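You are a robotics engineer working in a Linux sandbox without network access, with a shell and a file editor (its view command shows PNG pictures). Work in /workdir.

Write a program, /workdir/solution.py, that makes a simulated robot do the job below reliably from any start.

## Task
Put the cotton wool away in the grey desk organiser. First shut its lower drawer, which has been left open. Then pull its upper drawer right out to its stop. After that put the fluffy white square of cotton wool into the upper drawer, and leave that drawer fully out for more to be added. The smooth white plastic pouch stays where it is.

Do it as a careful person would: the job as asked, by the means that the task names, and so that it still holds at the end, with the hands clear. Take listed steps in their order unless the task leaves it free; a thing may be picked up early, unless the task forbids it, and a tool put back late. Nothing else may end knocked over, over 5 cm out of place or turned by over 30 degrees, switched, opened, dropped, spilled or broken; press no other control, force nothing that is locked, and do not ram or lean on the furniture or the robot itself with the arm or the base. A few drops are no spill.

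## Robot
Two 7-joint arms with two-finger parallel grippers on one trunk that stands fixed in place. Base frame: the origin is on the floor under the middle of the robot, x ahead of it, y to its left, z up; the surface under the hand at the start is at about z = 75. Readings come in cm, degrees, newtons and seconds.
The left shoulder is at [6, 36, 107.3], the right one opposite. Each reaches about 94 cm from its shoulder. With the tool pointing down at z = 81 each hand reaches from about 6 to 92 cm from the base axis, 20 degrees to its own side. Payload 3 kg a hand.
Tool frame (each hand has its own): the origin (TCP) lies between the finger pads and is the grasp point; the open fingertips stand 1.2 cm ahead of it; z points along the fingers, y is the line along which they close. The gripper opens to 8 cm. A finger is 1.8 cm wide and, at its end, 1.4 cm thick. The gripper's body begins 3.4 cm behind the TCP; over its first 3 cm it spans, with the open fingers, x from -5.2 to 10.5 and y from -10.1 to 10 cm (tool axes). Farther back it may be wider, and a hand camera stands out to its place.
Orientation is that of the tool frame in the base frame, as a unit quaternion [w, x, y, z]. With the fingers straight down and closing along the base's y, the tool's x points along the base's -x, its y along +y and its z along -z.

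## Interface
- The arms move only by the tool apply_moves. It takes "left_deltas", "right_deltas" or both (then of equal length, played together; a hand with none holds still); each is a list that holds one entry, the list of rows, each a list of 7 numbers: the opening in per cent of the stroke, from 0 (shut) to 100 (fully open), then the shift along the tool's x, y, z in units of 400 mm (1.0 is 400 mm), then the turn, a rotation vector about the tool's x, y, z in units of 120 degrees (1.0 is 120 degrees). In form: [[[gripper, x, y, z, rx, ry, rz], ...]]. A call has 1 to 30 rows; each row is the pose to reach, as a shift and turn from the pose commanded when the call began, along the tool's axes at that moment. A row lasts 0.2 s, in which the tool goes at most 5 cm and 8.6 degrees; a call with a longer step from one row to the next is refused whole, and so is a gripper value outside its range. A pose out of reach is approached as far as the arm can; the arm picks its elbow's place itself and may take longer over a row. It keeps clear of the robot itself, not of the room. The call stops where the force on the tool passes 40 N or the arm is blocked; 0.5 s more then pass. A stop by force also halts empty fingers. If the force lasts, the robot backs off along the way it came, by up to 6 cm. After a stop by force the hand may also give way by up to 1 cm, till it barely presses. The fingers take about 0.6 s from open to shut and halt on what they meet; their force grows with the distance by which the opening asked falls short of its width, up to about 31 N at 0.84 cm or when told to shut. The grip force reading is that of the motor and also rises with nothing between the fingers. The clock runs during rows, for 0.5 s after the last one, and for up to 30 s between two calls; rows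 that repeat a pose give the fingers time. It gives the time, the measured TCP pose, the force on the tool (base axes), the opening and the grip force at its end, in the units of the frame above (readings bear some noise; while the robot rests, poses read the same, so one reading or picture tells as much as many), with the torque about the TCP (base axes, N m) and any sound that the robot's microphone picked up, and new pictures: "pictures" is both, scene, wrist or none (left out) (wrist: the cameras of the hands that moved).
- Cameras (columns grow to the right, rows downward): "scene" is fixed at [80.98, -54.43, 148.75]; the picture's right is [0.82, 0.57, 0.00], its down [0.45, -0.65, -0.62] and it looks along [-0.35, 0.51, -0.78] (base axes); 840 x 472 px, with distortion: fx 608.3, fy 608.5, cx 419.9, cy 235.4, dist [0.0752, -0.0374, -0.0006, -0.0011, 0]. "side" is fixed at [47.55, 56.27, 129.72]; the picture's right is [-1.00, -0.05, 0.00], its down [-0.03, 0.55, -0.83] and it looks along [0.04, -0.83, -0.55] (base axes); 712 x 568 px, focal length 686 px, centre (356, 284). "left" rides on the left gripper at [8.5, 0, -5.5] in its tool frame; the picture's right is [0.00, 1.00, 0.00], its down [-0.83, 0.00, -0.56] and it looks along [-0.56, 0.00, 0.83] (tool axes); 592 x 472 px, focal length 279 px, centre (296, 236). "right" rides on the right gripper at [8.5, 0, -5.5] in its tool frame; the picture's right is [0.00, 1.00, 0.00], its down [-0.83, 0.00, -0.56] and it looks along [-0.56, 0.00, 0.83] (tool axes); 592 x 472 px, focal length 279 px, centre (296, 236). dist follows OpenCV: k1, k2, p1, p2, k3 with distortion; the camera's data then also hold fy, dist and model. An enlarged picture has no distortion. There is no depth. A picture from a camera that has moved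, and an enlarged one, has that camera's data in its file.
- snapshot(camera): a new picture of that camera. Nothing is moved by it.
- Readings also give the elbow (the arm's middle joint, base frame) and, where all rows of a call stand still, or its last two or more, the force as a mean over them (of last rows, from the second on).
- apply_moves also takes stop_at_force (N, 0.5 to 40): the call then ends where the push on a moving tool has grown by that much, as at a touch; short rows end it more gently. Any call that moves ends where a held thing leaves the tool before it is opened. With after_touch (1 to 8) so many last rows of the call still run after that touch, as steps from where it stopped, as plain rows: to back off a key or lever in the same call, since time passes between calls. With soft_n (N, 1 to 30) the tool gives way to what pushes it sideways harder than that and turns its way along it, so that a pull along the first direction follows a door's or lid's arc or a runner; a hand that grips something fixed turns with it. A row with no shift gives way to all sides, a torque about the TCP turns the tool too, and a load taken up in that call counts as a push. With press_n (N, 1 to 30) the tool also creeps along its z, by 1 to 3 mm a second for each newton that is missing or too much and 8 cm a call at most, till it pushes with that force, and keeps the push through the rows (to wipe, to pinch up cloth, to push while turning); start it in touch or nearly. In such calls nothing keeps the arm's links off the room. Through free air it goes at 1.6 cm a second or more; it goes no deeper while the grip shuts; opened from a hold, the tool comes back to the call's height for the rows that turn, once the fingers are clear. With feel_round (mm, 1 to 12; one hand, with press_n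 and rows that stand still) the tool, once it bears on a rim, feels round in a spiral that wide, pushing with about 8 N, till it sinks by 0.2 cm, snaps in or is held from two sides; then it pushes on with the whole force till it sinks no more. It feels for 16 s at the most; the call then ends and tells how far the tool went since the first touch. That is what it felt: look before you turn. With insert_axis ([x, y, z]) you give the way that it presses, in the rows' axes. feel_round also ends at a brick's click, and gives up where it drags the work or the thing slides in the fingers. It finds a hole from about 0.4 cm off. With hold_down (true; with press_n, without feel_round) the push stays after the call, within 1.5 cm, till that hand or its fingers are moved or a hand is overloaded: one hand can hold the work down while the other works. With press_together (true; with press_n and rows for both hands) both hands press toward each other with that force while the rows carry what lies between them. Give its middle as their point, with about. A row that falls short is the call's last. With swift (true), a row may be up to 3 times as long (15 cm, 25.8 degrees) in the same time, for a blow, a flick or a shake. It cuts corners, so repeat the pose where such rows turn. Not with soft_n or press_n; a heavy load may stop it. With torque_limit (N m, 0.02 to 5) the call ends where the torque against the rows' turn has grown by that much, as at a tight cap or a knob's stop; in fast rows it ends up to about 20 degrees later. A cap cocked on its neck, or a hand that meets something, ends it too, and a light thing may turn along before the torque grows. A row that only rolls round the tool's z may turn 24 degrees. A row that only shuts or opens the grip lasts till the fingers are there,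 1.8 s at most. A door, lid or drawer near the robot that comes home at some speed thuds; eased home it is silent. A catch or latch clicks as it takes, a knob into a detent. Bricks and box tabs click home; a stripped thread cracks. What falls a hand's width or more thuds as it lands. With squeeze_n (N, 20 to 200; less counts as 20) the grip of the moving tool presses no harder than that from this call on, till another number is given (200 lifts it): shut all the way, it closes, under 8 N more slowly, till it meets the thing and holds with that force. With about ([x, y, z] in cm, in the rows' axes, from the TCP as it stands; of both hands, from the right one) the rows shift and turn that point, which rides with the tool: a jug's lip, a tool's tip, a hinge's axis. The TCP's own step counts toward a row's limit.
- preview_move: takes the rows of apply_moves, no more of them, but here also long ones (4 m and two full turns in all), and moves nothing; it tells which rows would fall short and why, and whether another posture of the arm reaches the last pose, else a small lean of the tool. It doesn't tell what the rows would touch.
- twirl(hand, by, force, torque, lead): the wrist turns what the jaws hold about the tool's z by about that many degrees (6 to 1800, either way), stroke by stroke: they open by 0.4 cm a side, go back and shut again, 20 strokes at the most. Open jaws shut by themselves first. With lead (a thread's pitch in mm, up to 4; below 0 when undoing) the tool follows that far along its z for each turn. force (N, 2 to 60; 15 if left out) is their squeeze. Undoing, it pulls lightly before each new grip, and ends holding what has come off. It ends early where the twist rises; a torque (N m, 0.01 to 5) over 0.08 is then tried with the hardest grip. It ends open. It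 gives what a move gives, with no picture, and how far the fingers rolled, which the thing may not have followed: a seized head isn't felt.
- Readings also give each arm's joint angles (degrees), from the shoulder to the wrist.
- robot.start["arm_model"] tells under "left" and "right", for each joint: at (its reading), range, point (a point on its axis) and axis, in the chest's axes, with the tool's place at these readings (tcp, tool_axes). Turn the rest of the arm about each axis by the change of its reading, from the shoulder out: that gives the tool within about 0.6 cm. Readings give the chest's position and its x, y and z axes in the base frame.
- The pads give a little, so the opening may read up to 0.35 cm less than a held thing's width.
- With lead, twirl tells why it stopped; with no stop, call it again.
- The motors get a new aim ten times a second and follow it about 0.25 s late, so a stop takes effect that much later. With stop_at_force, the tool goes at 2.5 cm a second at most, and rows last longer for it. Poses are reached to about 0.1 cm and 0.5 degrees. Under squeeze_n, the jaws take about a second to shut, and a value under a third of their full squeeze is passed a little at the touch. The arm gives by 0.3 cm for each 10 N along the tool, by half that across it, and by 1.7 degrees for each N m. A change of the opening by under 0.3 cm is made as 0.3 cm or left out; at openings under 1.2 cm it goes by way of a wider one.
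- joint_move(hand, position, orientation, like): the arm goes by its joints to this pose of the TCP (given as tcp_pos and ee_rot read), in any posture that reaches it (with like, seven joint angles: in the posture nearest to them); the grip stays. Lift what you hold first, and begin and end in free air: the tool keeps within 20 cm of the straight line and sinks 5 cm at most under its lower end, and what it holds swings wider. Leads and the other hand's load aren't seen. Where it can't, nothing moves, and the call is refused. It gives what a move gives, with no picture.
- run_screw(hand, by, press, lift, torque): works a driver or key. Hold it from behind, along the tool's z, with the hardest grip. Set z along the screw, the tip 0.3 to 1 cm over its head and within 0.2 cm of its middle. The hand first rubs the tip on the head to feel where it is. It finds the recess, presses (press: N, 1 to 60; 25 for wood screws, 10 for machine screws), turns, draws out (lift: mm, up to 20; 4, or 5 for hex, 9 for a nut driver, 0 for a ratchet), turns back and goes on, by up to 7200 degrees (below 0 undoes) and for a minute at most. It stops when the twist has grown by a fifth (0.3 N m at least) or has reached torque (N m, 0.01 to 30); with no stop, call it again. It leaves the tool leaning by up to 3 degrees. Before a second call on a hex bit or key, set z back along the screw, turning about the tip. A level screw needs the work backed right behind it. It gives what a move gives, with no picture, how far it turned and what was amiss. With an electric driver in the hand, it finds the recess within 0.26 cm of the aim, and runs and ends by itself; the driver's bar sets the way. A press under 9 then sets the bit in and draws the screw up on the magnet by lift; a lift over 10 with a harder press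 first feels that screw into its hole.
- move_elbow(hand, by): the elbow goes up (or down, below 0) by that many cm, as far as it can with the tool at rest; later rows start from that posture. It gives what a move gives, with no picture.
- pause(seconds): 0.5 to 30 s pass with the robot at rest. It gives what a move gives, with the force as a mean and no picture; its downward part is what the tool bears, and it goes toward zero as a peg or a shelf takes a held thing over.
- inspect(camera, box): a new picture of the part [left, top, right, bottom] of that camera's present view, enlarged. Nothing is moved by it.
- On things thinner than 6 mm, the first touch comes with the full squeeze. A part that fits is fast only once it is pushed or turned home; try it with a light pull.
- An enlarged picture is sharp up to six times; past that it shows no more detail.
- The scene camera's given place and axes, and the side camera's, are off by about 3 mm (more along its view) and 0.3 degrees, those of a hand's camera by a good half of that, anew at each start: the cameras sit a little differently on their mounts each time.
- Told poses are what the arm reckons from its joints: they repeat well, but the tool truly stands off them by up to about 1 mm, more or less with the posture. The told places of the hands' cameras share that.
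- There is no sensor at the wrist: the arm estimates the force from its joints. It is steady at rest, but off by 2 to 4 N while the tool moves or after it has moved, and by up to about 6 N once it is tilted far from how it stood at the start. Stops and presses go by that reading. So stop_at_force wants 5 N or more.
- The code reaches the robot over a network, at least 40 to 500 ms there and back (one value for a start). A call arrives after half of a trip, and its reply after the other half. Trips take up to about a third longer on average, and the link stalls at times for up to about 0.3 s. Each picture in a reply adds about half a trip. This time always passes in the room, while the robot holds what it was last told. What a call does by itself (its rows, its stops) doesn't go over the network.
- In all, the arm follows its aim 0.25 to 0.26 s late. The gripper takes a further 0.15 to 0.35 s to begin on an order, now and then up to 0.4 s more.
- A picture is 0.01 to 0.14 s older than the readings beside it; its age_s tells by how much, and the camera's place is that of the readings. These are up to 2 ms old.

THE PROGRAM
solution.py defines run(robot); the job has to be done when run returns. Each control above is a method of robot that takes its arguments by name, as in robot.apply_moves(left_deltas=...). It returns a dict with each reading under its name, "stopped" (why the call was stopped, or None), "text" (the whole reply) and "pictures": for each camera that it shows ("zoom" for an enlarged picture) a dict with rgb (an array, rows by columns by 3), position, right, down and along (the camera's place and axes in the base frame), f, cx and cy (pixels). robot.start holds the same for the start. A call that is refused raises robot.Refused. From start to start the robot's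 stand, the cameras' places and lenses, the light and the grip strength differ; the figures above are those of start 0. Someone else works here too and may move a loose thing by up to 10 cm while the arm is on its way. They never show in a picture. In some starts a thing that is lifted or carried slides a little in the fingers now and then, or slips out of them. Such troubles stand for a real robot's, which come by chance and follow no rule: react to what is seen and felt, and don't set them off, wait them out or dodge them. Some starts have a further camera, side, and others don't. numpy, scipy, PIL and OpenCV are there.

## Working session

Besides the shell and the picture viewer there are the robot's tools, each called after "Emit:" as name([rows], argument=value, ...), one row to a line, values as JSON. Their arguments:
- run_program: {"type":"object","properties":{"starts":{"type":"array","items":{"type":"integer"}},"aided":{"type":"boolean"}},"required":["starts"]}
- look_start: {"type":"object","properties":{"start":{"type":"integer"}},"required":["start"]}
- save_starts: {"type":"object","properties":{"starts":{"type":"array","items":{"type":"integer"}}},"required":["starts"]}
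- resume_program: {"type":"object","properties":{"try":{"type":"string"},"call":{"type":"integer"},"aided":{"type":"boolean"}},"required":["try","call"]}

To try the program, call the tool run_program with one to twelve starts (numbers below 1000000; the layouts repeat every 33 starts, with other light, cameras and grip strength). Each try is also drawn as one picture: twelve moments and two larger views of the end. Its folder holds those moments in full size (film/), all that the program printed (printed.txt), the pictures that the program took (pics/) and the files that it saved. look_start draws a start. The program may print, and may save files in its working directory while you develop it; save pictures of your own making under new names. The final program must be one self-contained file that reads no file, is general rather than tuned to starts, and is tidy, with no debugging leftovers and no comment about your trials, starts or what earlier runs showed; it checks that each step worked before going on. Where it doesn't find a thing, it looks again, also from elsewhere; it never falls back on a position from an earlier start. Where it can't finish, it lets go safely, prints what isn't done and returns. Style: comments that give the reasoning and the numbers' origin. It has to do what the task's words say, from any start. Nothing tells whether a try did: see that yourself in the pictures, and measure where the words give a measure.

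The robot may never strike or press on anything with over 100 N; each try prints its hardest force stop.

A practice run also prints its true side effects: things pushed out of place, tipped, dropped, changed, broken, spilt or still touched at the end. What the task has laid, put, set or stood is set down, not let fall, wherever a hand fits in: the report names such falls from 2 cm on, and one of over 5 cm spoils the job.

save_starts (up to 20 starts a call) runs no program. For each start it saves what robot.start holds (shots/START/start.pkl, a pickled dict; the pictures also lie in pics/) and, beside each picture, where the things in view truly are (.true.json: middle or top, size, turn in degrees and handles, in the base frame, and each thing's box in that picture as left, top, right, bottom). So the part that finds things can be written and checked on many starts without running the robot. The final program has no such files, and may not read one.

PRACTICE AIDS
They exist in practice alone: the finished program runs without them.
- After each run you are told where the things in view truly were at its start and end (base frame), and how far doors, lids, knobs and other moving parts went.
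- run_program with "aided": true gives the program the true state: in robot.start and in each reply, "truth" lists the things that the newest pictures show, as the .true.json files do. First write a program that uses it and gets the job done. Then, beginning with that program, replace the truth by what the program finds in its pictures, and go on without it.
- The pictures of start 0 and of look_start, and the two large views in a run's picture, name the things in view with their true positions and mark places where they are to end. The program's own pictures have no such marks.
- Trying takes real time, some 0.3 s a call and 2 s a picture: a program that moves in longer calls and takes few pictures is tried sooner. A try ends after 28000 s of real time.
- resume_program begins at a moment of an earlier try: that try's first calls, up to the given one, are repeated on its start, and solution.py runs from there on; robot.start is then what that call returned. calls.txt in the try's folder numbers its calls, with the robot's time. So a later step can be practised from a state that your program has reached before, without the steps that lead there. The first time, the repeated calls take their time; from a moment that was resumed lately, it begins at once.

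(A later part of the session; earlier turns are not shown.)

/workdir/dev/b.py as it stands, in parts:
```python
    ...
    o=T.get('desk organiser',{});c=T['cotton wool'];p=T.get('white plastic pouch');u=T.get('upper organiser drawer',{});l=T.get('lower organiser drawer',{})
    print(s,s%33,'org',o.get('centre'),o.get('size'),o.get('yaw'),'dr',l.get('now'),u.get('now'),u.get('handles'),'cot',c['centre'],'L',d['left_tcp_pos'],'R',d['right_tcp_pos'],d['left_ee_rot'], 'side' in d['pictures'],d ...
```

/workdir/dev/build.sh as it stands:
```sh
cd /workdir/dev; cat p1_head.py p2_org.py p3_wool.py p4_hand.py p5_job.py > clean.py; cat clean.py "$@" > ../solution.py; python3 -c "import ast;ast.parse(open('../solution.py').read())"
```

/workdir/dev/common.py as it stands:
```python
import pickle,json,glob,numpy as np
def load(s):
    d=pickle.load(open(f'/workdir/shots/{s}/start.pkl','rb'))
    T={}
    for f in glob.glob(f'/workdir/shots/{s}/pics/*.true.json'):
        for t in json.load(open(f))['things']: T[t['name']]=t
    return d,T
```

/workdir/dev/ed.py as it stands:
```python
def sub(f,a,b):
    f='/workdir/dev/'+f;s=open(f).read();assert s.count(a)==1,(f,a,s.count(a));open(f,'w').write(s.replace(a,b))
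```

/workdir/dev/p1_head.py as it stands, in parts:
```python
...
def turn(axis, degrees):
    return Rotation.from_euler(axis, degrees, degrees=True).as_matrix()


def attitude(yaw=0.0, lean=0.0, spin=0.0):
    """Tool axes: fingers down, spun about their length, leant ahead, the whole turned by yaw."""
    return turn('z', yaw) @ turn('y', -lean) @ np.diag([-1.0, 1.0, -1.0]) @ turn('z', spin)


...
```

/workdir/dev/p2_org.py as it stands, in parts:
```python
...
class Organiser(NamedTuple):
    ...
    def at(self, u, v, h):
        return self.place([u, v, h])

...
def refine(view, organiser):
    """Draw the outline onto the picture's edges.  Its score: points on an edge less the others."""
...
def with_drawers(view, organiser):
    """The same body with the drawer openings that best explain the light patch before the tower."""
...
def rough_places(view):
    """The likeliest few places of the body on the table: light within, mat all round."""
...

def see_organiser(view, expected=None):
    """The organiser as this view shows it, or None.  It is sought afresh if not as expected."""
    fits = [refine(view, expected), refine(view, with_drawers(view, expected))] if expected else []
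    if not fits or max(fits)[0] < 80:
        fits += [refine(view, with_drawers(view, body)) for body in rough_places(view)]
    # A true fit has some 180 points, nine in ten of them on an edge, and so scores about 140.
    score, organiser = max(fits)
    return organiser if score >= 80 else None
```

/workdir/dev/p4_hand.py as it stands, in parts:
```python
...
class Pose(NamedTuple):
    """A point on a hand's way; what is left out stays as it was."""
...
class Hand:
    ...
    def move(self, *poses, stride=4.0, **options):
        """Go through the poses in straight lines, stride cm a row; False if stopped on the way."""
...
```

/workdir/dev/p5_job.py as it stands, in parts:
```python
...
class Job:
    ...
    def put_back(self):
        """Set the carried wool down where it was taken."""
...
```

```bash
cd /workdir; grep -h -E "ease|drawer \(|org " runs/020_start{19,20}/log.txt | cut -c1-190;  grep -h -E "ease|drawer \(" runs/020_start{21,22}/log.txt | cut -c1-190; sed -n '46,90p' runs/020_start19/log.txt | cut -c1-150
```

```text
    org ([64.43, -15.1, 3.53, 8.96, 2.94], 138, 190)
    org ([64.39, -15.09, 3.61, 8.94, 2.93], 152, 188)
    org ([64.45, -15.0, 3.25, 9.0, 3.75], 137, 171)
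16 35.2 feel<ease_to_stop l [62.52, -10.79, 78.57] F [-1.9, -4.3, 2.2] g 0.0 ('RF', [2.2, -0.2, 24.9]) [27, 55, 11, 103, -11, -24, -186] heard: thud stopped in row 18 (left hand): FELT
    org ([64.65, -14.84, 2.79, 0.12, 3.0], 109, 129)
23 57.9 feel<ease_to_stop l [47.93, -14.13, 84.69] F [2.8, -2.4, 1.6] g 7.99 ('RF', [1.7, 0.0, 25.0]) [6, 43, 47, 117, 52, 0, -102] stopped in row 19 (left hand): FELT
    org ([64.65, -14.86, 2.77, 0.16, 13.03], 142, 168)
29 65.9 park_left<release_organiser l [47.86, 27.01, 102.97] F [-0.9, -0.8, 0.5] g 7.95  [5, -17, 6, 144, 2, 53, -9]
30 67.5 rise<release_organiser r [75.44, -16.4, 90.09] F [1.7, 2.6, -2.1] g 0.0  [1, 38, 17, 91, -17, 44, -67]
    org ([64.41, -15.02, 3.32, 12.46, 12.99], 158, 200)
    drawer (np.float64(0.0), [])
    org ([64.4, -15.04, 3.28, 12.43, 12.98], 157, 199)
    drawer (np.float64(61.125), [])
    org ([64.41, -15.0, 3.3, 12.42, 12.99], 157, 199)
    drawer (np.float64(66.5), [])
    org ([67.57, -18.72, -5.48, 8.99, 2.92], 146, 184)
    org ([67.49, -18.81, -5.23, 8.97, 2.96], 153, 189)
    org ([67.37, -18.71, -5.9, 8.94, 3.78], 136, 166)
16 33.1 feel<ease_to_stop l [66.25, -14.31, 78.35] F [-1.3, 0.2, 1.3] g 0.0 ('RF', [-0.4, -0.3, 24.9]) [15, 65, 25, 88, -25, -11, -192] stopped in row 25 (left hand): FELT
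    org ([67.64, -18.72, -6.27, 0.11, 3.0], 112, 132)
23 54.5 feel<ease_to_stop l [51.21, -15.24, 84.89] F [0.6, -1.6, -0.7] g 7.96 ('RF', [-3.9, -0.8, 25.4]) [7, 45, 42, 110, 35, 12, -95] stopped in row 18 (left hand): FELT
    org ([67.6, -18.67, -6.3, 0.17, 13.04], 141, 169)
29 61.8 park_left<release_organiser l [47.99, 27.07, 102.86] F [1.3, 1.6, -1.5] g 7.96  [5, -17, 6, 144, 2, 52, -10]
30 63.7 rise<release_organiser r [78.24, -21.84, 90.22] F [-1.1, -0.3, -0.3] g 0.0  [-2, 41, 17, 87, -18, 46, -62]
    org ([67.58, -18.74, -5.52, 12.45, 13.02], 161, 199)
    drawer (np.float64(0.0), [])
    org ([67.57, -18.72, -5.43, 12.44, 13.03], 159, 199)
    drawer (np.float64(59.8125), [])
    org ([67.55, -18.73, -5.49, 12.45, 13.03], 159, 199)
    drawer (np.float64(58.1875), [])
16 33.6 feel<ease_to_stop l [62.95, -14.11, 78.25] F [-6.1, 3.6, -0.3] g 0.0 ('RF', [2.0, -3.6, 25.1]) [28, 58, 10, 96, -21, -20, -178] stopped in row 22 (left hand): FELT
23 57.6 feel<ease_to_stop l [48.0, -16.91, 84.97] F [1.7, 1.7, -0.8] g 8.01 ('RF', [-3.1, -3.2, 27.1]) [11, 44, 44, 114, 44, 3, -95] stopped in row 26 (left hand): FELT
29 66.4 park_left<release_organiser l [47.93, 26.98, 102.87] F [1.3, -1.2, 0.4] g 8.01  [8, -17, 3, 144, 1, 53, -8]
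30 67.7 rise<release_organiser r [75.09, -20.09, 90.31] F [-0.1, -2.8, -1.7] g 0.0  [-1, 36, 17, 95, -17, 42, -67]
    drawer (np.float64(0.0), [])
    drawer (np.float64(60.625), [])
    drawer (np.float64(64.875), [])
16 30.2 feel<ease_to_stop l [67.13, -8.0, 78.51] F [-3.6, 0.9, 1.9] g 0.0 ('RF', [-4.6, -2.6, 25.3]) [13, 60, 20, 97, -25, -17, -187] stopped in row 15 (left hand): FELT
23 52.5 feel<ease_to_stop l [52.38, -10.78, 84.75] F [0.5, -0.4, 0.6] g 7.97 ('RF', [-3.9, -1.5, 25.0]) [0, 44, 47, 117, 38, 6, -97] stopped in row 21 (left hand): FELT
29 60.0 park_left<release_organiser l [48.03, 27.0, 102.92] F [-2.4, -0.5, 0.3] g 7.97  [0, -17, 11, 143, 4, 53, -11]
30 61.4 rise<release_organiser r [79.77, -14.41, 90.03] F [-1.9, 0.1, 0.6] g 0.0  [4, 48, 17, 75, -19, 51, -63]
    drawer (np.float64(0.0), [])
    drawer (np.float64(63.125), [])
    drawer (np.float64(66.5625), [])
36 75.5 find_wool<pick_wool r [41.8, 0.63, 91.58] F [2.1, -0.3, -2.0] g 5.61  [24, 8, 21, 134, -5, 38, 46]
37 shot 9 find_wool<pick_wool [0.0, 13.0] ([41.8, 0.6, 75.5], 75.7)
    wool [[41.71, 0.59, 75.6], 3.09, 1.0]
38 77.7 pick_wool<stow_wool r [41.7, 0.62, 78.08] F [-0.8, 0.2, -1.2] g 5.61  [29, 27, 13, 132, -17, 21, 55]
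39 80.0 feel<pick_wool r [41.73, 0.65, 77.12] F [1.9, 1.4, 0.7] g 5.61  [30, 28, 12, 132, -18, 20, 55] stopped in row 8 (right hand): FELT
40 shot 10 pick_wool<stow_wool [0.0, 13.0] ([41.8, 0.7, 75.5], 75.7)
41 86.1 pick_wool<stow_wool r [41.73, 0.64, 77.12] F [1.8, -1.3, -0.5] g 0.89  [30, 28, 12, 132, -18, 20, 55]
42 88.6 rise<pick_wool r [41.72, 0.54, 93.98] F [0.0, 1.7, -2.2] g 0.89  [24, 5, 21, 134, -2, 41, 44]
43 91.7 carry<lay_wool r [57.65, -15.41, 93.93] F [0.4, 0.1, -1.4] g 0.89  [10, 15, 11, 116, 0, 57, 17]
44 shot 11 drawer_below<lay_wool [0.0, 13.0] ([57.3, -15.4, 90.8], 94.5)
45 95.7 carry<lay_wool r [57.95, -12.34, 87.46] F [1.2, -1.8, -0.3] g 0.86  [14, 20, 10, 123, -5, 36, 25]
46 98.6 carry<lay_wool r [58.3, -15.84, 83.94] F [2.1, 0.5, 1.2] g 0.86  [-3, 24, 22, 127, 19, 26, -4]
47 100.9 lay_wool<stow_wool r [58.27, -15.36, 86.55] F [1.0, -0.6, -0.6] g 4.16  [13, 20, 7, 124, -4, 34, 21]
48 102.2 lay_wool<stow_wool r [58.27, -15.37, 86.54] F [1.0, -0.8, -0.6] g 7.95  [13, 20, 7, 124, -4, 34, 21]
49 103.5 rise<find_organiser r [58.23, -15.37, 91.92] F [1.5, 0.1, -2.3] g 7.95  [13, 14, 8, 124, -3, 41, 20]
50 104.9 find_organiser<stow_wool r [56.94, -18.03, 101.94] F [1.6, -2.2, 0.1] g 7.95  [11, 1, 8, 124, 0, 53, 16]
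51 shot 12 find_organiser<stow_wool [0.0, 13.0] ([58.4, -15.4, 82.5], 85.5)
    org ([64.4, -15.04, 3.28, 12.43, 12.98], 157, 199)
    drawer (np.float64(61.125), [])
52 107.3 tuck_wool<stow_wool r [61.99, -15.14, 90.95] F [2.8, 0.0, -2.1] g 0.0  [13, 20, 7, 116, -4, 42, 19]
53 109.0 tuck_wool<stow_wool r [62.06, -15.92, 86.94] F [0.5, 0.3, 0.8] g 0.0  [12, 24, 6, 117, -4, 38, 19]
54 111.8 feel<tuck_wool r [62.13, -15.95, 83.32] F [1.5, 0.9, 1.2] g 0.0  [13, 28, 6, 117, -5, 34, 19]
55 113.3 rise<tuck_wool r [62.07, -15.93, 88.97] F [0.6, 1.4, -0.9] g 0.0  [12, 22, 7, 117, -4, 40, 19]
56 115.4 tuck_wool<stow_wool r [54.13, -16.46, 86.97] F [-0.9, -0.6, -1.4] g 0.0  [13, 14, 8, 133, -3, 32, 21]
57 118.1 feel<tuck_wool r [54.14, -16.38, 83.26] F [1.5, -0.5, 1.7] g 0.0  [14, 19, 7, 133, -5, 27, 22]
58 119.5 rise<tuck_wool r [54.09, -16.43, 88.94] F [2.3, -1.0, -1.7] g 0.0  [13, 11, 8, 133, -3, 34, 20]
59 121.2 tuck_wool<stow_wool r [58.07, -16.21, 86.93] F [2.0, 1.3, -1.1] g 0.0  [13, 19, 7, 125, -4, 35, 20]
60 124.0 feel<tuck_wool r [58.12, -16.19, 83.24] F [-0.5, -0.8, 2.1] g 0.0  [13, 24, 6, 125, -5, 30, 20]
61 125.3 rise<tuck_wool r [58.1, -16.22, 88.91] F [2.3, 0.8, -1.2] g 0.0  [13, 17, 7, 125, -3, 37, 19]
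62 126.4 rise<find_organiser r [58.1, -16.16, 91.91] F [1.1, 1.1, -1.2] g 0.0  [12, 13, 8, 125, -2, 41, 19]
63 128.2 find_organiser<stow_wool r [56.89, -18.03, 101.97] F [0.6, 0.7, -1.2] g 7.99  [11, 1, 8, 124, 0, 53, 16]
64 shot 13 find_organiser<stow_wool [0.0, 13.0] ([58.6, -15.8, 81.9], 83.6)
    org ([64.41, -15.0, 3.3, 12.42, 12.99], 157, 199)
    drawer (np.float64(66.5), [])
```

```bash
cd /workdir/dev; python3 - <<'E'
from ed import sub
s=open('p2_org.py').read()
a=s.index("def see_organiser")
s=s[:a]+'''def see_organiser(view, expected=None):
    """The organiser as this view shows it, or None.  It is sought afresh if not as expected."""
    def guesses():
        if expected:
            yield expected
            yield with_drawers(view, expected)
        for body in rough_places(view):
            yield with_drawers(view, body)

    # A true fit has 130 to 190 points, nine in ten of them on an edge, and so scores over 100.
    # Wool lying across a drawer takes some of that; a fit to other edges stays under 60.
    best_score, best = 60, None
    for guess in guesses():
        score, fit = refine(view, guess)
        if score > best_score:
            best_score, best = score, fit
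        if score > 100:
            break
    return best


'''
open('p2_org.py','w').write(s)
from common import load
K={tuple(load(s)[0]['right_tcp_pos']):s for s in range(39)}
open('inj.py','w').write('_K=%r\n'%K+'''
_PLAN=__PLAN__
_run2=run
def run(robot):
    p=np.array(robot.start['right_tcp_pos']);s=_K[min(_K,key=lambda k:np.linalg.norm(p-k))]
    plan=_PLAN.get(s) or _PLAN.get(s%33) or _PLAN.get(s+33);kind,*a=plan;print('PLAN',s,plan);done=[]
    lay,find,pick=Job.lay_wool,Job.find_wool,Job.pick_wool
    def lay2(self):
        h,o=self.right,self.organiser
        if not done and kind=='drop':
            done.append(1);f,z=a
            q=h.aim.position+f*(o.at(-6.8,0,19)-h.aim.position)
            h.move(Pose(q,attitude(o.yaw,-10*f)),Pose(np.r_[q[:2],75+z]),stride=2.);h.move(Pose(gap=7));h.move(Pose(),Pose(),Pose(q));h.move(Pose(gap=0))
        if not done and kind=='move':
            done.append(1);u,v,y=a
            self.picked_at=Pose(o.at(u,v,1.5),attitude(o.yaw+y),0);self.put_back();return
        if not done and kind=='org':
            done.append(1);self.organiser=o._replace(x=o.x+a[0],y=o.y+a[1],yaw=o.yaw+a[2])
        lay(self)
    def find2(self):
        w=find(self)
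        if not done and kind=='off':
            done.append(1);return w._replace(centre=w.centre+turn('z',w.yaw)@[a[0],a[1],0],yaw=w.yaw+a[2])
        if not done and kind=='gone':
            done.append(1);d=np.r_[a,0];return w._replace(centre=w.centre+d,edge=w.edge+d)
        return w
    Job.lay_wool,Job.find_wool=lay2,find2
    _run2(robot)
''')
E
cat > mk.sh <<'E'
cd /workdir/dev; python3 -c "import sys;open('inj2.py','w').write(open('inj.py').read().replace('__PLAN__',sys.argv[1]))" "$1"; sh build.sh dbg.py inj2.py
E
sh mk.sh "{23:('drop',0,12),24:('drop',.45,19),25:('drop',.65,19),26:('drop',.82,19),27:('drop',1,19),28:('off',1.5,0,0),29:('off',-1.5,0,0),30:('off',0,2,15),31:('gone',-3,3),32:('org',3,-5,8)}"
```

```text
(no output)
```

Emit:
run_program(starts=[23,24,25,26,27,28,29,30,31,32], aided=true)

```text
start 23: the program ran to its end; ended at 143 s after 80 calls; force stops 0; side effects: none; picture: runs/021_start23/film.png
truly, at the start (base frame, cm): lower organiser drawer middle [67.6, -19.3, 76.7], slid to 9.0 (shut 0.0, open 13.0); upper organiser drawer middle [73.6, -19.8, 81.7], slid to 3.0 (shut 0.0, open 13.0); cotton wool middle [48.5, -0.5, 75.5], its own corners [[43.1, 6.5, 75.2], [41.9, -6.5, 75.3], [54.1, -7.7, 75.2], [55.2, 5.5, 75.2]], 100% lying open; upper organiser drawer inside top [73.7, -19.8, 80.6], turned -95.0 degrees; clear tape middle [67.2, 11.3, 75.9]; white plastic pouch middle [67.8, 17.9, 75.6]; desk organiser middle [76.2, -28.2, 80.5], turned -95.0 degrees
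truly, at the end (base frame, cm): lower organiser drawer middle [76.6, -20.0, 76.7], slid to 0.0 (shut 0.0, open 13.0); upper organiser drawer middle [63.6, -18.8, 81.7], slid to 13.0 (shut 0.0, open 13.0); cotton wool middle [62.8, -19.0, 81.8], its own corners [[57.1, -15.1, 80.9], [56.6, -17.5, 81.0], [68.9, -17.9, 80.9], [69.2, -15.9, 80.9]], 57% lying open; upper organiser drawer inside top [63.7, -18.8, 80.6], turned -95.0 degrees; desk organiser middle [76.2, -28.1, 80.5], turned -95.0 degrees; white plastic pouch middle [67.8, 17.9, 75.6]; clear tape middle [67.2, 11.3, 75.9]
truly, parts that move: lower organiser drawer slides from 0 (shut) to 130 (open) mm: 90 at the start, -0 to 90 on the way, 0 at the end; upper organiser drawer slides from 0 (shut) to 130 (open) mm: 30 at the start, 30 to 130 on the way, 130 at the end
PLAN 23 ('drop', 0, 12)
thuds 1

start 24: the program ran to its end; ended at 170 s after 91 calls; force stops 0; side effects: none; picture: runs/021_start24/film.png
truly, at the start (base frame, cm): lower organiser drawer middle [63.8, -14.9, 76.7], slid to 9.0 (shut 0.0, open 13.0); upper organiser drawer middle [69.8, -14.8, 81.7], slid to 3.0 (shut 0.0, open 13.0); cotton wool middle [42.7, 1.5, 75.5], its own corners [[36.5, 7.9, 75.2], [36.8, -5.2, 75.3], [49.1, -4.9, 75.2], [48.7, 8.3, 75.2]], 100% lying open; clear tape middle [59.9, 15.4, 75.9]; white plastic pouch middle [59.8, 22.0, 75.6]; desk organiser middle [73.3, -22.8, 80.5], turned -89.0 degrees
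truly, at the end (base frame, cm): lower organiser drawer middle [72.9, -14.7, 76.7], slid to 0.0 (shut 0.0, open 13.0); upper organiser drawer middle [59.9, -14.9, 81.7], slid to 13.0 (shut 0.0, open 13.0); cotton wool middle [59.0, -15.3, 81.8], its own corners [[52.9, -12.1, 80.9], [52.7, -14.3, 81.0], [65.0, -13.4, 80.9], [64.9, -11.3, 80.9]], 57% lying open; upper organiser drawer inside top [59.9, -14.9, 80.6], turned -89.0 degrees; desk organiser middle [73.4, -22.8, 80.5], turned -89.0 degrees; white plastic pouch middle [59.8, 22.0, 75.6]; clear tape middle [59.9, 15.4, 75.9]
truly, parts that move: lower organiser drawer slides from 0 (shut) to 130 (open) mm: 90 at the start, -0 to 90 on the way, 0 at the end; upper organiser drawer slides from 0 (shut) to 130 (open) mm: 30 at the start, 30 to 130 on the way, 130 at the end
PLAN 24 ('drop', 0.45, 19)
thuds 1

start 25: the program ran to its end; ended at 272 s after 132 calls; force stops 0; side effects: none; picture: runs/021_start25/film.png
truly, at the start (base frame, cm): lower organiser drawer middle [70.8, -18.3, 76.7], slid to 9.0 (shut 0.0, open 13.0); upper organiser drawer middle [76.8, -18.1, 81.7], slid to 3.0 (shut 0.0, open 13.0); cotton wool middle [49.5, -2.1, 75.5], its own corners [[43.2, 4.2, 75.2], [43.6, -8.9, 75.3], [55.9, -8.5, 75.2], [55.4, 4.7, 75.2]], 100% lying open; upper organiser drawer inside top [76.9, -18.0, 80.6], turned -88.0 degrees; clear tape middle [66.5, 12.0, 75.9]; white plastic pouch middle [66.3, 18.7, 75.6]; desk organiser middle [80.4, -26.1, 80.5], turned -88.0 degrees
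truly, at the end (base frame, cm): lower organiser drawer middle [79.9, -17.9, 76.7], slid to 0.0 (shut 0.0, open 13.0); upper organiser drawer middle [66.9, -18.4, 81.7], slid to 13.0 (shut 0.0, open 13.0); cotton wool middle [66.0, -17.8, 82.1], its own corners [[64.6, -14.3, 80.8], [62.5, -14.3, 80.7], [71.9, -16.0, 81.0], [72.2, -19.7, 80.8]], 46% lying open; upper organiser drawer inside top [67.0, -18.3, 80.6], turned -88.0 degrees; desk organiser middle [80.5, -26.0, 80.5], turned -88.0 degrees; white plastic pouch middle [66.3, 18.7, 75.6]; clear tape middle [66.5, 12.0, 75.9]
truly, parts that move: lower organiser drawer slides from 0 (shut) to 130 (open) mm: 90 at the start, -0 to 90 on the way, 0 at the end; upper organiser drawer slides from 0 (shut) to 130 (open) mm: 30 at the start, 30 to 130 on the way, 130 at the end
PLAN 25 ('drop', 0.65, 19)
thuds 1

start 26: the program ran to its end; ended at 114 s after 64 calls; force stops 0; side effects: none; picture: runs/021_start26/film.png
truly, at the start (base frame, cm): lower organiser drawer middle [62.6, -19.8, 76.7], slid to 9.0 (shut 0.0, open 13.0); upper organiser drawer middle [68.6, -20.1, 81.7], slid to 3.0 (shut 0.0, open 13.0); cotton wool middle [42.9, -1.6, 75.5], its own corners [[37.3, 5.2, 75.2], [36.4, -7.8, 75.3], [48.7, -8.6, 75.2], [49.5, 4.6, 75.2]], 100% lying open; upper organiser drawer inside top [68.6, -20.1, 80.6], turned -93.0 degrees; clear tape middle [61.2, 10.8, 75.9]; white plastic pouch middle [61.7, 17.4, 75.6]; desk organiser middle [71.4, -28.5, 80.5], turned -93.0 degrees
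truly, at the end (base frame, cm): lower organiser drawer middle [71.6, -20.3, 76.7], slid to 0.0 (shut 0.0, open 13.0); upper organiser drawer middle [58.6, -19.5, 81.7], slid to 13.0 (shut 0.0, open 13.0); cotton wool middle [53.7, -15.2, 82.8], its own corners [[48.0, -12.5, 78.2], [47.7, -20.1, 85.3], [59.3, -19.6, 82.1], [60.0, -12.9, 78.6]], 56% lying open; upper organiser drawer inside top [58.7, -19.5, 80.6], turned -94.0 degrees; desk organiser middle [71.4, -28.4, 80.5], turned -94.0 degrees; white plastic pouch middle [61.7, 17.4, 75.6]; clear tape middle [61.2, 10.8, 75.9]
truly, parts that move: lower organiser drawer slides from 0 (shut) to 130 (open) mm: 90 at the start, -0 to 90 on the way, 0 at the end; upper organiser drawer slides from 0 (shut) to 130 (open) mm: 30 at the start, 30 to 130 on the way, 130 at the end
PLAN 26 ('drop', 0.82, 19)
thuds 1
Not done: putting the cotton w Not done: putting the cotton wool in (the organiser was not found).

start 27: the program ran to its end; ended at 106 s after 62 calls; force stops 0; side effects: none; picture: runs/021_start27/film.png
truly, at the start (base frame, cm): lower organiser drawer middle [65.1, -19.6, 76.7], slid to 9.0 (shut 0.0, open 13.0); upper organiser drawer middle [71.1, -20.3, 81.7], slid to 3.0 (shut 0.0, open 13.0); cotton wool middle [46.5, -0.4, 75.5], its own corners [[41.2, 6.7, 75.2], [39.7, -6.2, 75.3], [51.9, -7.7, 75.2], [53.4, 5.5, 75.2]], 100% lying open; clear tape middle [65.5, 11.0, 75.9]; white plastic pouch middle [66.3, 17.6, 75.6]; desk organiser middle [73.5, -28.8, 80.5], turned -96.0 degrees
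truly, at the end (base frame, cm): lower organiser drawer middle [74.1, -20.6, 76.7], slid to 0.0 (shut 0.0, open 13.0); upper organiser drawer middle [61.2, -19.1, 81.7], slid to 13.0 (shut 0.0, open 13.0); cotton wool middle [59.3, -16.4, 83.6], its own corners [[54.9, -10.5, 81.7], [53.2, -21.5, 85.1], [63.4, -23.0, 80.8], [66.7, -12.3, 83.9]], 85% lying open; upper organiser drawer inside top [61.3, -19.1, 80.6], turned -97.0 degrees; desk organiser middle [73.5, -28.7, 80.5], turned -97.0 degrees; clear tape middle [65.5, 11.0, 75.9]; white plastic pouch middle [66.3, 17.6, 75.6]
truly, parts that move: lower organiser drawer slides from 0 (shut) to 130 (open) mm: 90 at the start, -0 to 90 on the way, 0 at the end; upper organiser drawer slides from 0 (shut) to 130 (open) mm: 30 at the start, 30 to 130 on the way, 130 at the end
PLAN 27 ('drop', 1, 19)
thuds 0
Not done: putting the cotton w Not done: putting the cotton wool in (the organiser was not found).

start 28: the program ran to its end; ended at 126 s after 73 calls; force stops 1, the hardest at 52 N; side effects: none; picture: runs/021_start28/film.png
truly, at the start (base frame, cm): lower organiser drawer middle [65.3, -17.1, 76.7], slid to 9.0 (shut 0.0, open 13.0); upper organiser drawer middle [71.3, -17.4, 81.7], slid to 3.0 (shut 0.0, open 13.0); cotton wool middle [45.5, 1.0, 75.5], its own corners [[39.8, 7.8, 75.2], [39.1, -5.3, 75.3], [51.4, -6.0, 75.2], [52.0, 7.2, 75.2]], 100% lying open; upper organiser drawer inside top [71.4, -17.3, 80.6], turned -93.0 degrees; desk organiser middle [74.2, -25.6, 80.5], turned -93.0 degrees; clear tape middle [63.8, 13.5, 75.9]; white plastic pouch middle [64.2, 20.1, 75.6]
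truly, at the end (base frame, cm): lower organiser drawer middle [74.4, -17.4, 76.7], slid to 0.0 (shut 0.0, open 13.0); upper organiser drawer middle [61.4, -16.7, 81.7], slid to 13.0 (shut 0.0, open 13.0); cotton wool middle [45.7, 1.0, 77.1], its own corners [[39.8, 4.4, 75.2], [39.6, -2.1, 75.3], [51.7, -1.4, 75.2], [51.8, 2.8, 75.1]], 60% lying open; upper organiser drawer inside top [61.5, -16.7, 80.6], turned -93.0 degrees; clear tape middle [63.8, 13.5, 75.9]; white plastic pouch middle [64.2, 20.1, 75.6]
truly, parts that move: lower organiser drawer slides from 0 (shut) to 130 (open) mm: 90 at the start, -0 to 90 on the way, 0 at the end; upper organiser drawer slides from 0 (shut) to 130 (open) mm: 30 at the start, 30 to 130 on the way, 130 at the end
PLAN 28 ('off', 1.5, 0, 0)
thuds 0
59 109.5 find_wool<find2 r [64  reach, approached as far as the arm can: row 5 (row 5: the arm is stretched; short by 3.5 cm and 3.0 degrees)
61 110.6 find_wool<find2 r [64  reach, approached as far as the arm can: row 1 (row 1: the arm is stretched; short by 3.8 cm and 2.0 degrees)
63 111.7 find_wool<find2 r [64  reach, approached as far as the arm can: row 1 (row 1: the arm is stretched; short by 3.8 cm and 2.0 degrees)
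65 114.1 find_wool<find2 r [59 oached as far as the arm can: row 7 (row 7: the arm would meet the other arm; short by 0.8 cm and 7.0 degrees)
71 123.7 find_wool<find2 r [45 2 N (the readings are from after the stop) (hand on the other arm); the commanded pose is now the measured one
Not done: putting the cotton w Not done: putting the cotton wool in (the cotton wool was not found).

start 29: the program ran to its end; ended at 124 s after 64 calls; force stops 0; side effects: none; picture: runs/021_start29/film.png
truly, at the start (base frame, cm): lower organiser drawer middle [64.8, -23.9, 76.7], slid to 9.0 (shut 0.0, open 13.0); upper organiser drawer middle [70.8, -24.3, 81.7], slid to 3.0 (shut 0.0, open 13.0); cotton wool middle [45.2, -5.6, 75.5], its own corners [[39.6, 1.2, 75.2], [38.7, -11.8, 75.3], [51.0, -12.7, 75.2], [51.7, 0.5, 75.2]], 100% lying open; upper organiser drawer inside top [70.8, -24.3, 80.6], turned -94.0 degrees; clear tape middle [63.6, 6.6, 75.9]; white plastic pouch middle [64.1, 13.3, 75.6]; desk organiser middle [73.6, -32.6, 80.5], turned -94.0 degrees
truly, at the end (base frame, cm): lower organiser drawer middle [73.8, -24.4, 76.7], slid to 0.0 (shut 0.0, open 13.0); upper organiser drawer middle [60.8, -23.5, 81.7], slid to 13.0 (shut 0.0, open 13.0); cotton wool middle [60.3, -23.9, 81.9], its own corners [[54.9, -19.3, 80.8], [54.5, -22.3, 81.0], [66.6, -24.0, 80.9], [66.9, -20.5, 81.0]], 60% lying open; upper organiser drawer inside top [60.9, -23.5, 80.6], turned -94.0 degrees; desk organiser middle [73.6, -32.6, 80.5], turned -94.0 degrees; white plastic pouch middle [64.1, 13.3, 75.6]; clear tape middle [63.6, 6.6, 75.9]
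truly, parts that move: lower organiser drawer slides from 0 (shut) to 130 (open) mm: 90 at the start, -0 to 90 on the way, 0 at the end; upper organiser drawer slides from 0 (shut) to 130 (open) mm: 30 at the start, 30 to 130 on the way, 130 at the end
PLAN 29 ('off', -1.5, 0, 0)
thuds 1

start 30: the program ran to its end; ended at 118 s after 64 calls; force stops 0; side effects: none; picture: runs/021_start30/film.png
truly, at the start (base frame, cm): lower organiser drawer middle [63.5, -16.8, 76.7], slid to 9.0 (shut 0.0, open 13.0); upper organiser drawer middle [69.5, -16.6, 81.7], slid to 3.0 (shut 0.0, open 13.0); cotton wool middle [42.4, -0.3, 75.5], its own corners [[36.2, 6.0, 75.2], [36.4, -7.0, 75.3], [48.8, -6.8, 75.2], [48.4, 6.4, 75.2]], 100% lying open; upper organiser drawer inside top [69.6, -16.6, 80.6], turned -89.0 degrees; clear tape middle [59.6, 13.6, 75.9]; white plastic pouch middle [59.5, 20.2, 75.6]; desk organiser middle [73.0, -24.7, 80.5], turned -89.0 degrees
truly, at the end (base frame, cm): lower organiser drawer middle [72.5, -16.5, 76.7], slid to 0.0 (shut 0.0, open 13.0); upper organiser drawer middle [59.5, -16.8, 81.7], slid to 13.0 (shut 0.0, open 13.0); cotton wool middle [58.6, -15.7, 82.4], its own corners [[53.5, -12.8, 81.0], [52.2, -20.5, 81.5], [64.0, -20.4, 80.8], [65.5, -12.5, 82.4]], 58% lying open; upper organiser drawer inside top [59.6, -16.7, 80.6], turned -89.0 degrees; desk organiser middle [73.0, -24.6, 80.5], turned -89.0 degrees; white plastic pouch middle [59.5, 20.2, 75.6]; clear tape middle [59.6, 13.6, 75.9]
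truly, parts that move: lower organiser drawer slides from 0 (shut) to 130 (open) mm: 90 at the start, -0 to 90 on the way, 0 at the end; upper organiser drawer slides from 0 (shut) to 130 (open) mm: 30 at the start, 30 to 130 on the way, 130 at the end
PLAN 30 ('off', 0, 2, 15)
thuds 0

start 31: the program ran to its end; ended at 133 s after 72 calls; force stops 0; side effects: none; picture: runs/021_start31/film.png
truly, at the start (base frame, cm): lower organiser drawer middle [66.6, -19.3, 76.7], slid to 9.0 (shut 0.0, open 13.0); upper organiser drawer middle [72.6, -18.6, 81.7], slid to 3.0 (shut 0.0, open 13.0); cotton wool middle [44.2, -4.7, 75.5], its own corners [[37.4, 1.1, 75.2], [38.8, -11.9, 75.3], [51.1, -10.6, 75.2], [49.5, 2.5, 75.2]], 100% lying open; upper organiser drawer inside top [72.6, -18.6, 80.6], turned -84.0 degrees; clear tape middle [60.1, 10.6, 75.9]; white plastic pouch middle [59.4, 17.2, 75.6]; desk organiser middle [76.8, -26.3, 80.5], turned -84.0 degrees
truly, at the end (base frame, cm): lower organiser drawer middle [75.6, -18.2, 76.7], slid to 0.0 (shut 0.0, open 13.0); upper organiser drawer middle [62.7, -19.7, 81.7], slid to 13.0 (shut 0.0, open 13.0); cotton wool middle [61.8, -20.1, 81.9], its own corners [[55.5, -17.3, 80.9], [55.4, -20.2, 81.0], [67.5, -17.8, 81.1], [67.4, -15.6, 80.9]], 58% lying open; upper organiser drawer inside top [62.8, -19.6, 80.6], turned -84.0 degrees; desk organiser middle [76.8, -26.3, 80.5], turned -84.0 degrees; white plastic pouch middle [59.4, 17.2, 75.6]; clear tape middle [60.1, 10.6, 75.9]
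truly, parts that move: lower organiser drawer slides from 0 (shut) to 130 (open) mm: 90 at the start, -0 to 90 on the way, 0 at the end; upper organiser drawer slides from 0 (shut) to 130 (open) mm: 30 at the start, 30 to 130 on the way, 130 at the end
PLAN 31 ('gone', -3, 3)
thuds 0

start 32: the program ran to its end; ended at 195 s after 103 calls; force stops 0; side effects: none; picture: runs/021_start32/film.png
truly, at the start (base frame, cm): lower organiser drawer middle [68.5, -17.5, 76.7], slid to 9.0 (shut 0.0, open 13.0); upper organiser drawer middle [74.5, -17.0, 81.7], slid to 3.0 (shut 0.0, open 13.0); cotton wool middle [46.7, -2.0, 75.5], its own corners [[40.2, 4.1, 75.2], [41.1, -9.0, 75.3], [53.3, -8.2, 75.2], [52.3, 5.0, 75.2]], 100% lying open; upper organiser drawer inside top [74.6, -17.0, 80.6], turned -86.0 degrees; clear tape middle [63.2, 12.6, 75.9]; white plastic pouch middle [62.8, 19.3, 75.6]; desk organiser middle [78.4, -24.9, 80.5], turned -86.0 degrees
truly, at the end (base frame, cm): lower organiser drawer middle [77.4, -16.8, 76.7], slid to 0.0 (shut 0.0, open 13.0); upper organiser drawer middle [64.5, -17.7, 81.7], slid to 13.0 (shut 0.0, open 13.0); cotton wool middle [63.6, -17.6, 82.1], its own corners [[58.0, -14.6, 80.8], [57.0, -19.5, 80.9], [67.8, -14.4, 81.7], [69.9, -13.5, 81.5]], 55% lying open; upper organiser drawer inside top [64.6, -17.6, 80.6], turned -86.0 degrees; desk organiser middle [78.3, -24.9, 80.5], turned -86.0 degrees; white plastic pouch middle [62.8, 19.3, 75.6]; clear tape middle [63.2, 12.6, 75.9]
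truly, parts that move: lower organiser drawer slides from 0 (shut) to 130 (open) mm: 90 at the start, -0 to 90 on the way, 0 at the end; upper organiser drawer slides from 0 (shut) to 130 (open) mm: 30 at the start, 30 to 130 on the way, 130 at the end
PLAN 32 ('org', 3, -5, 8)
thuds 1
```

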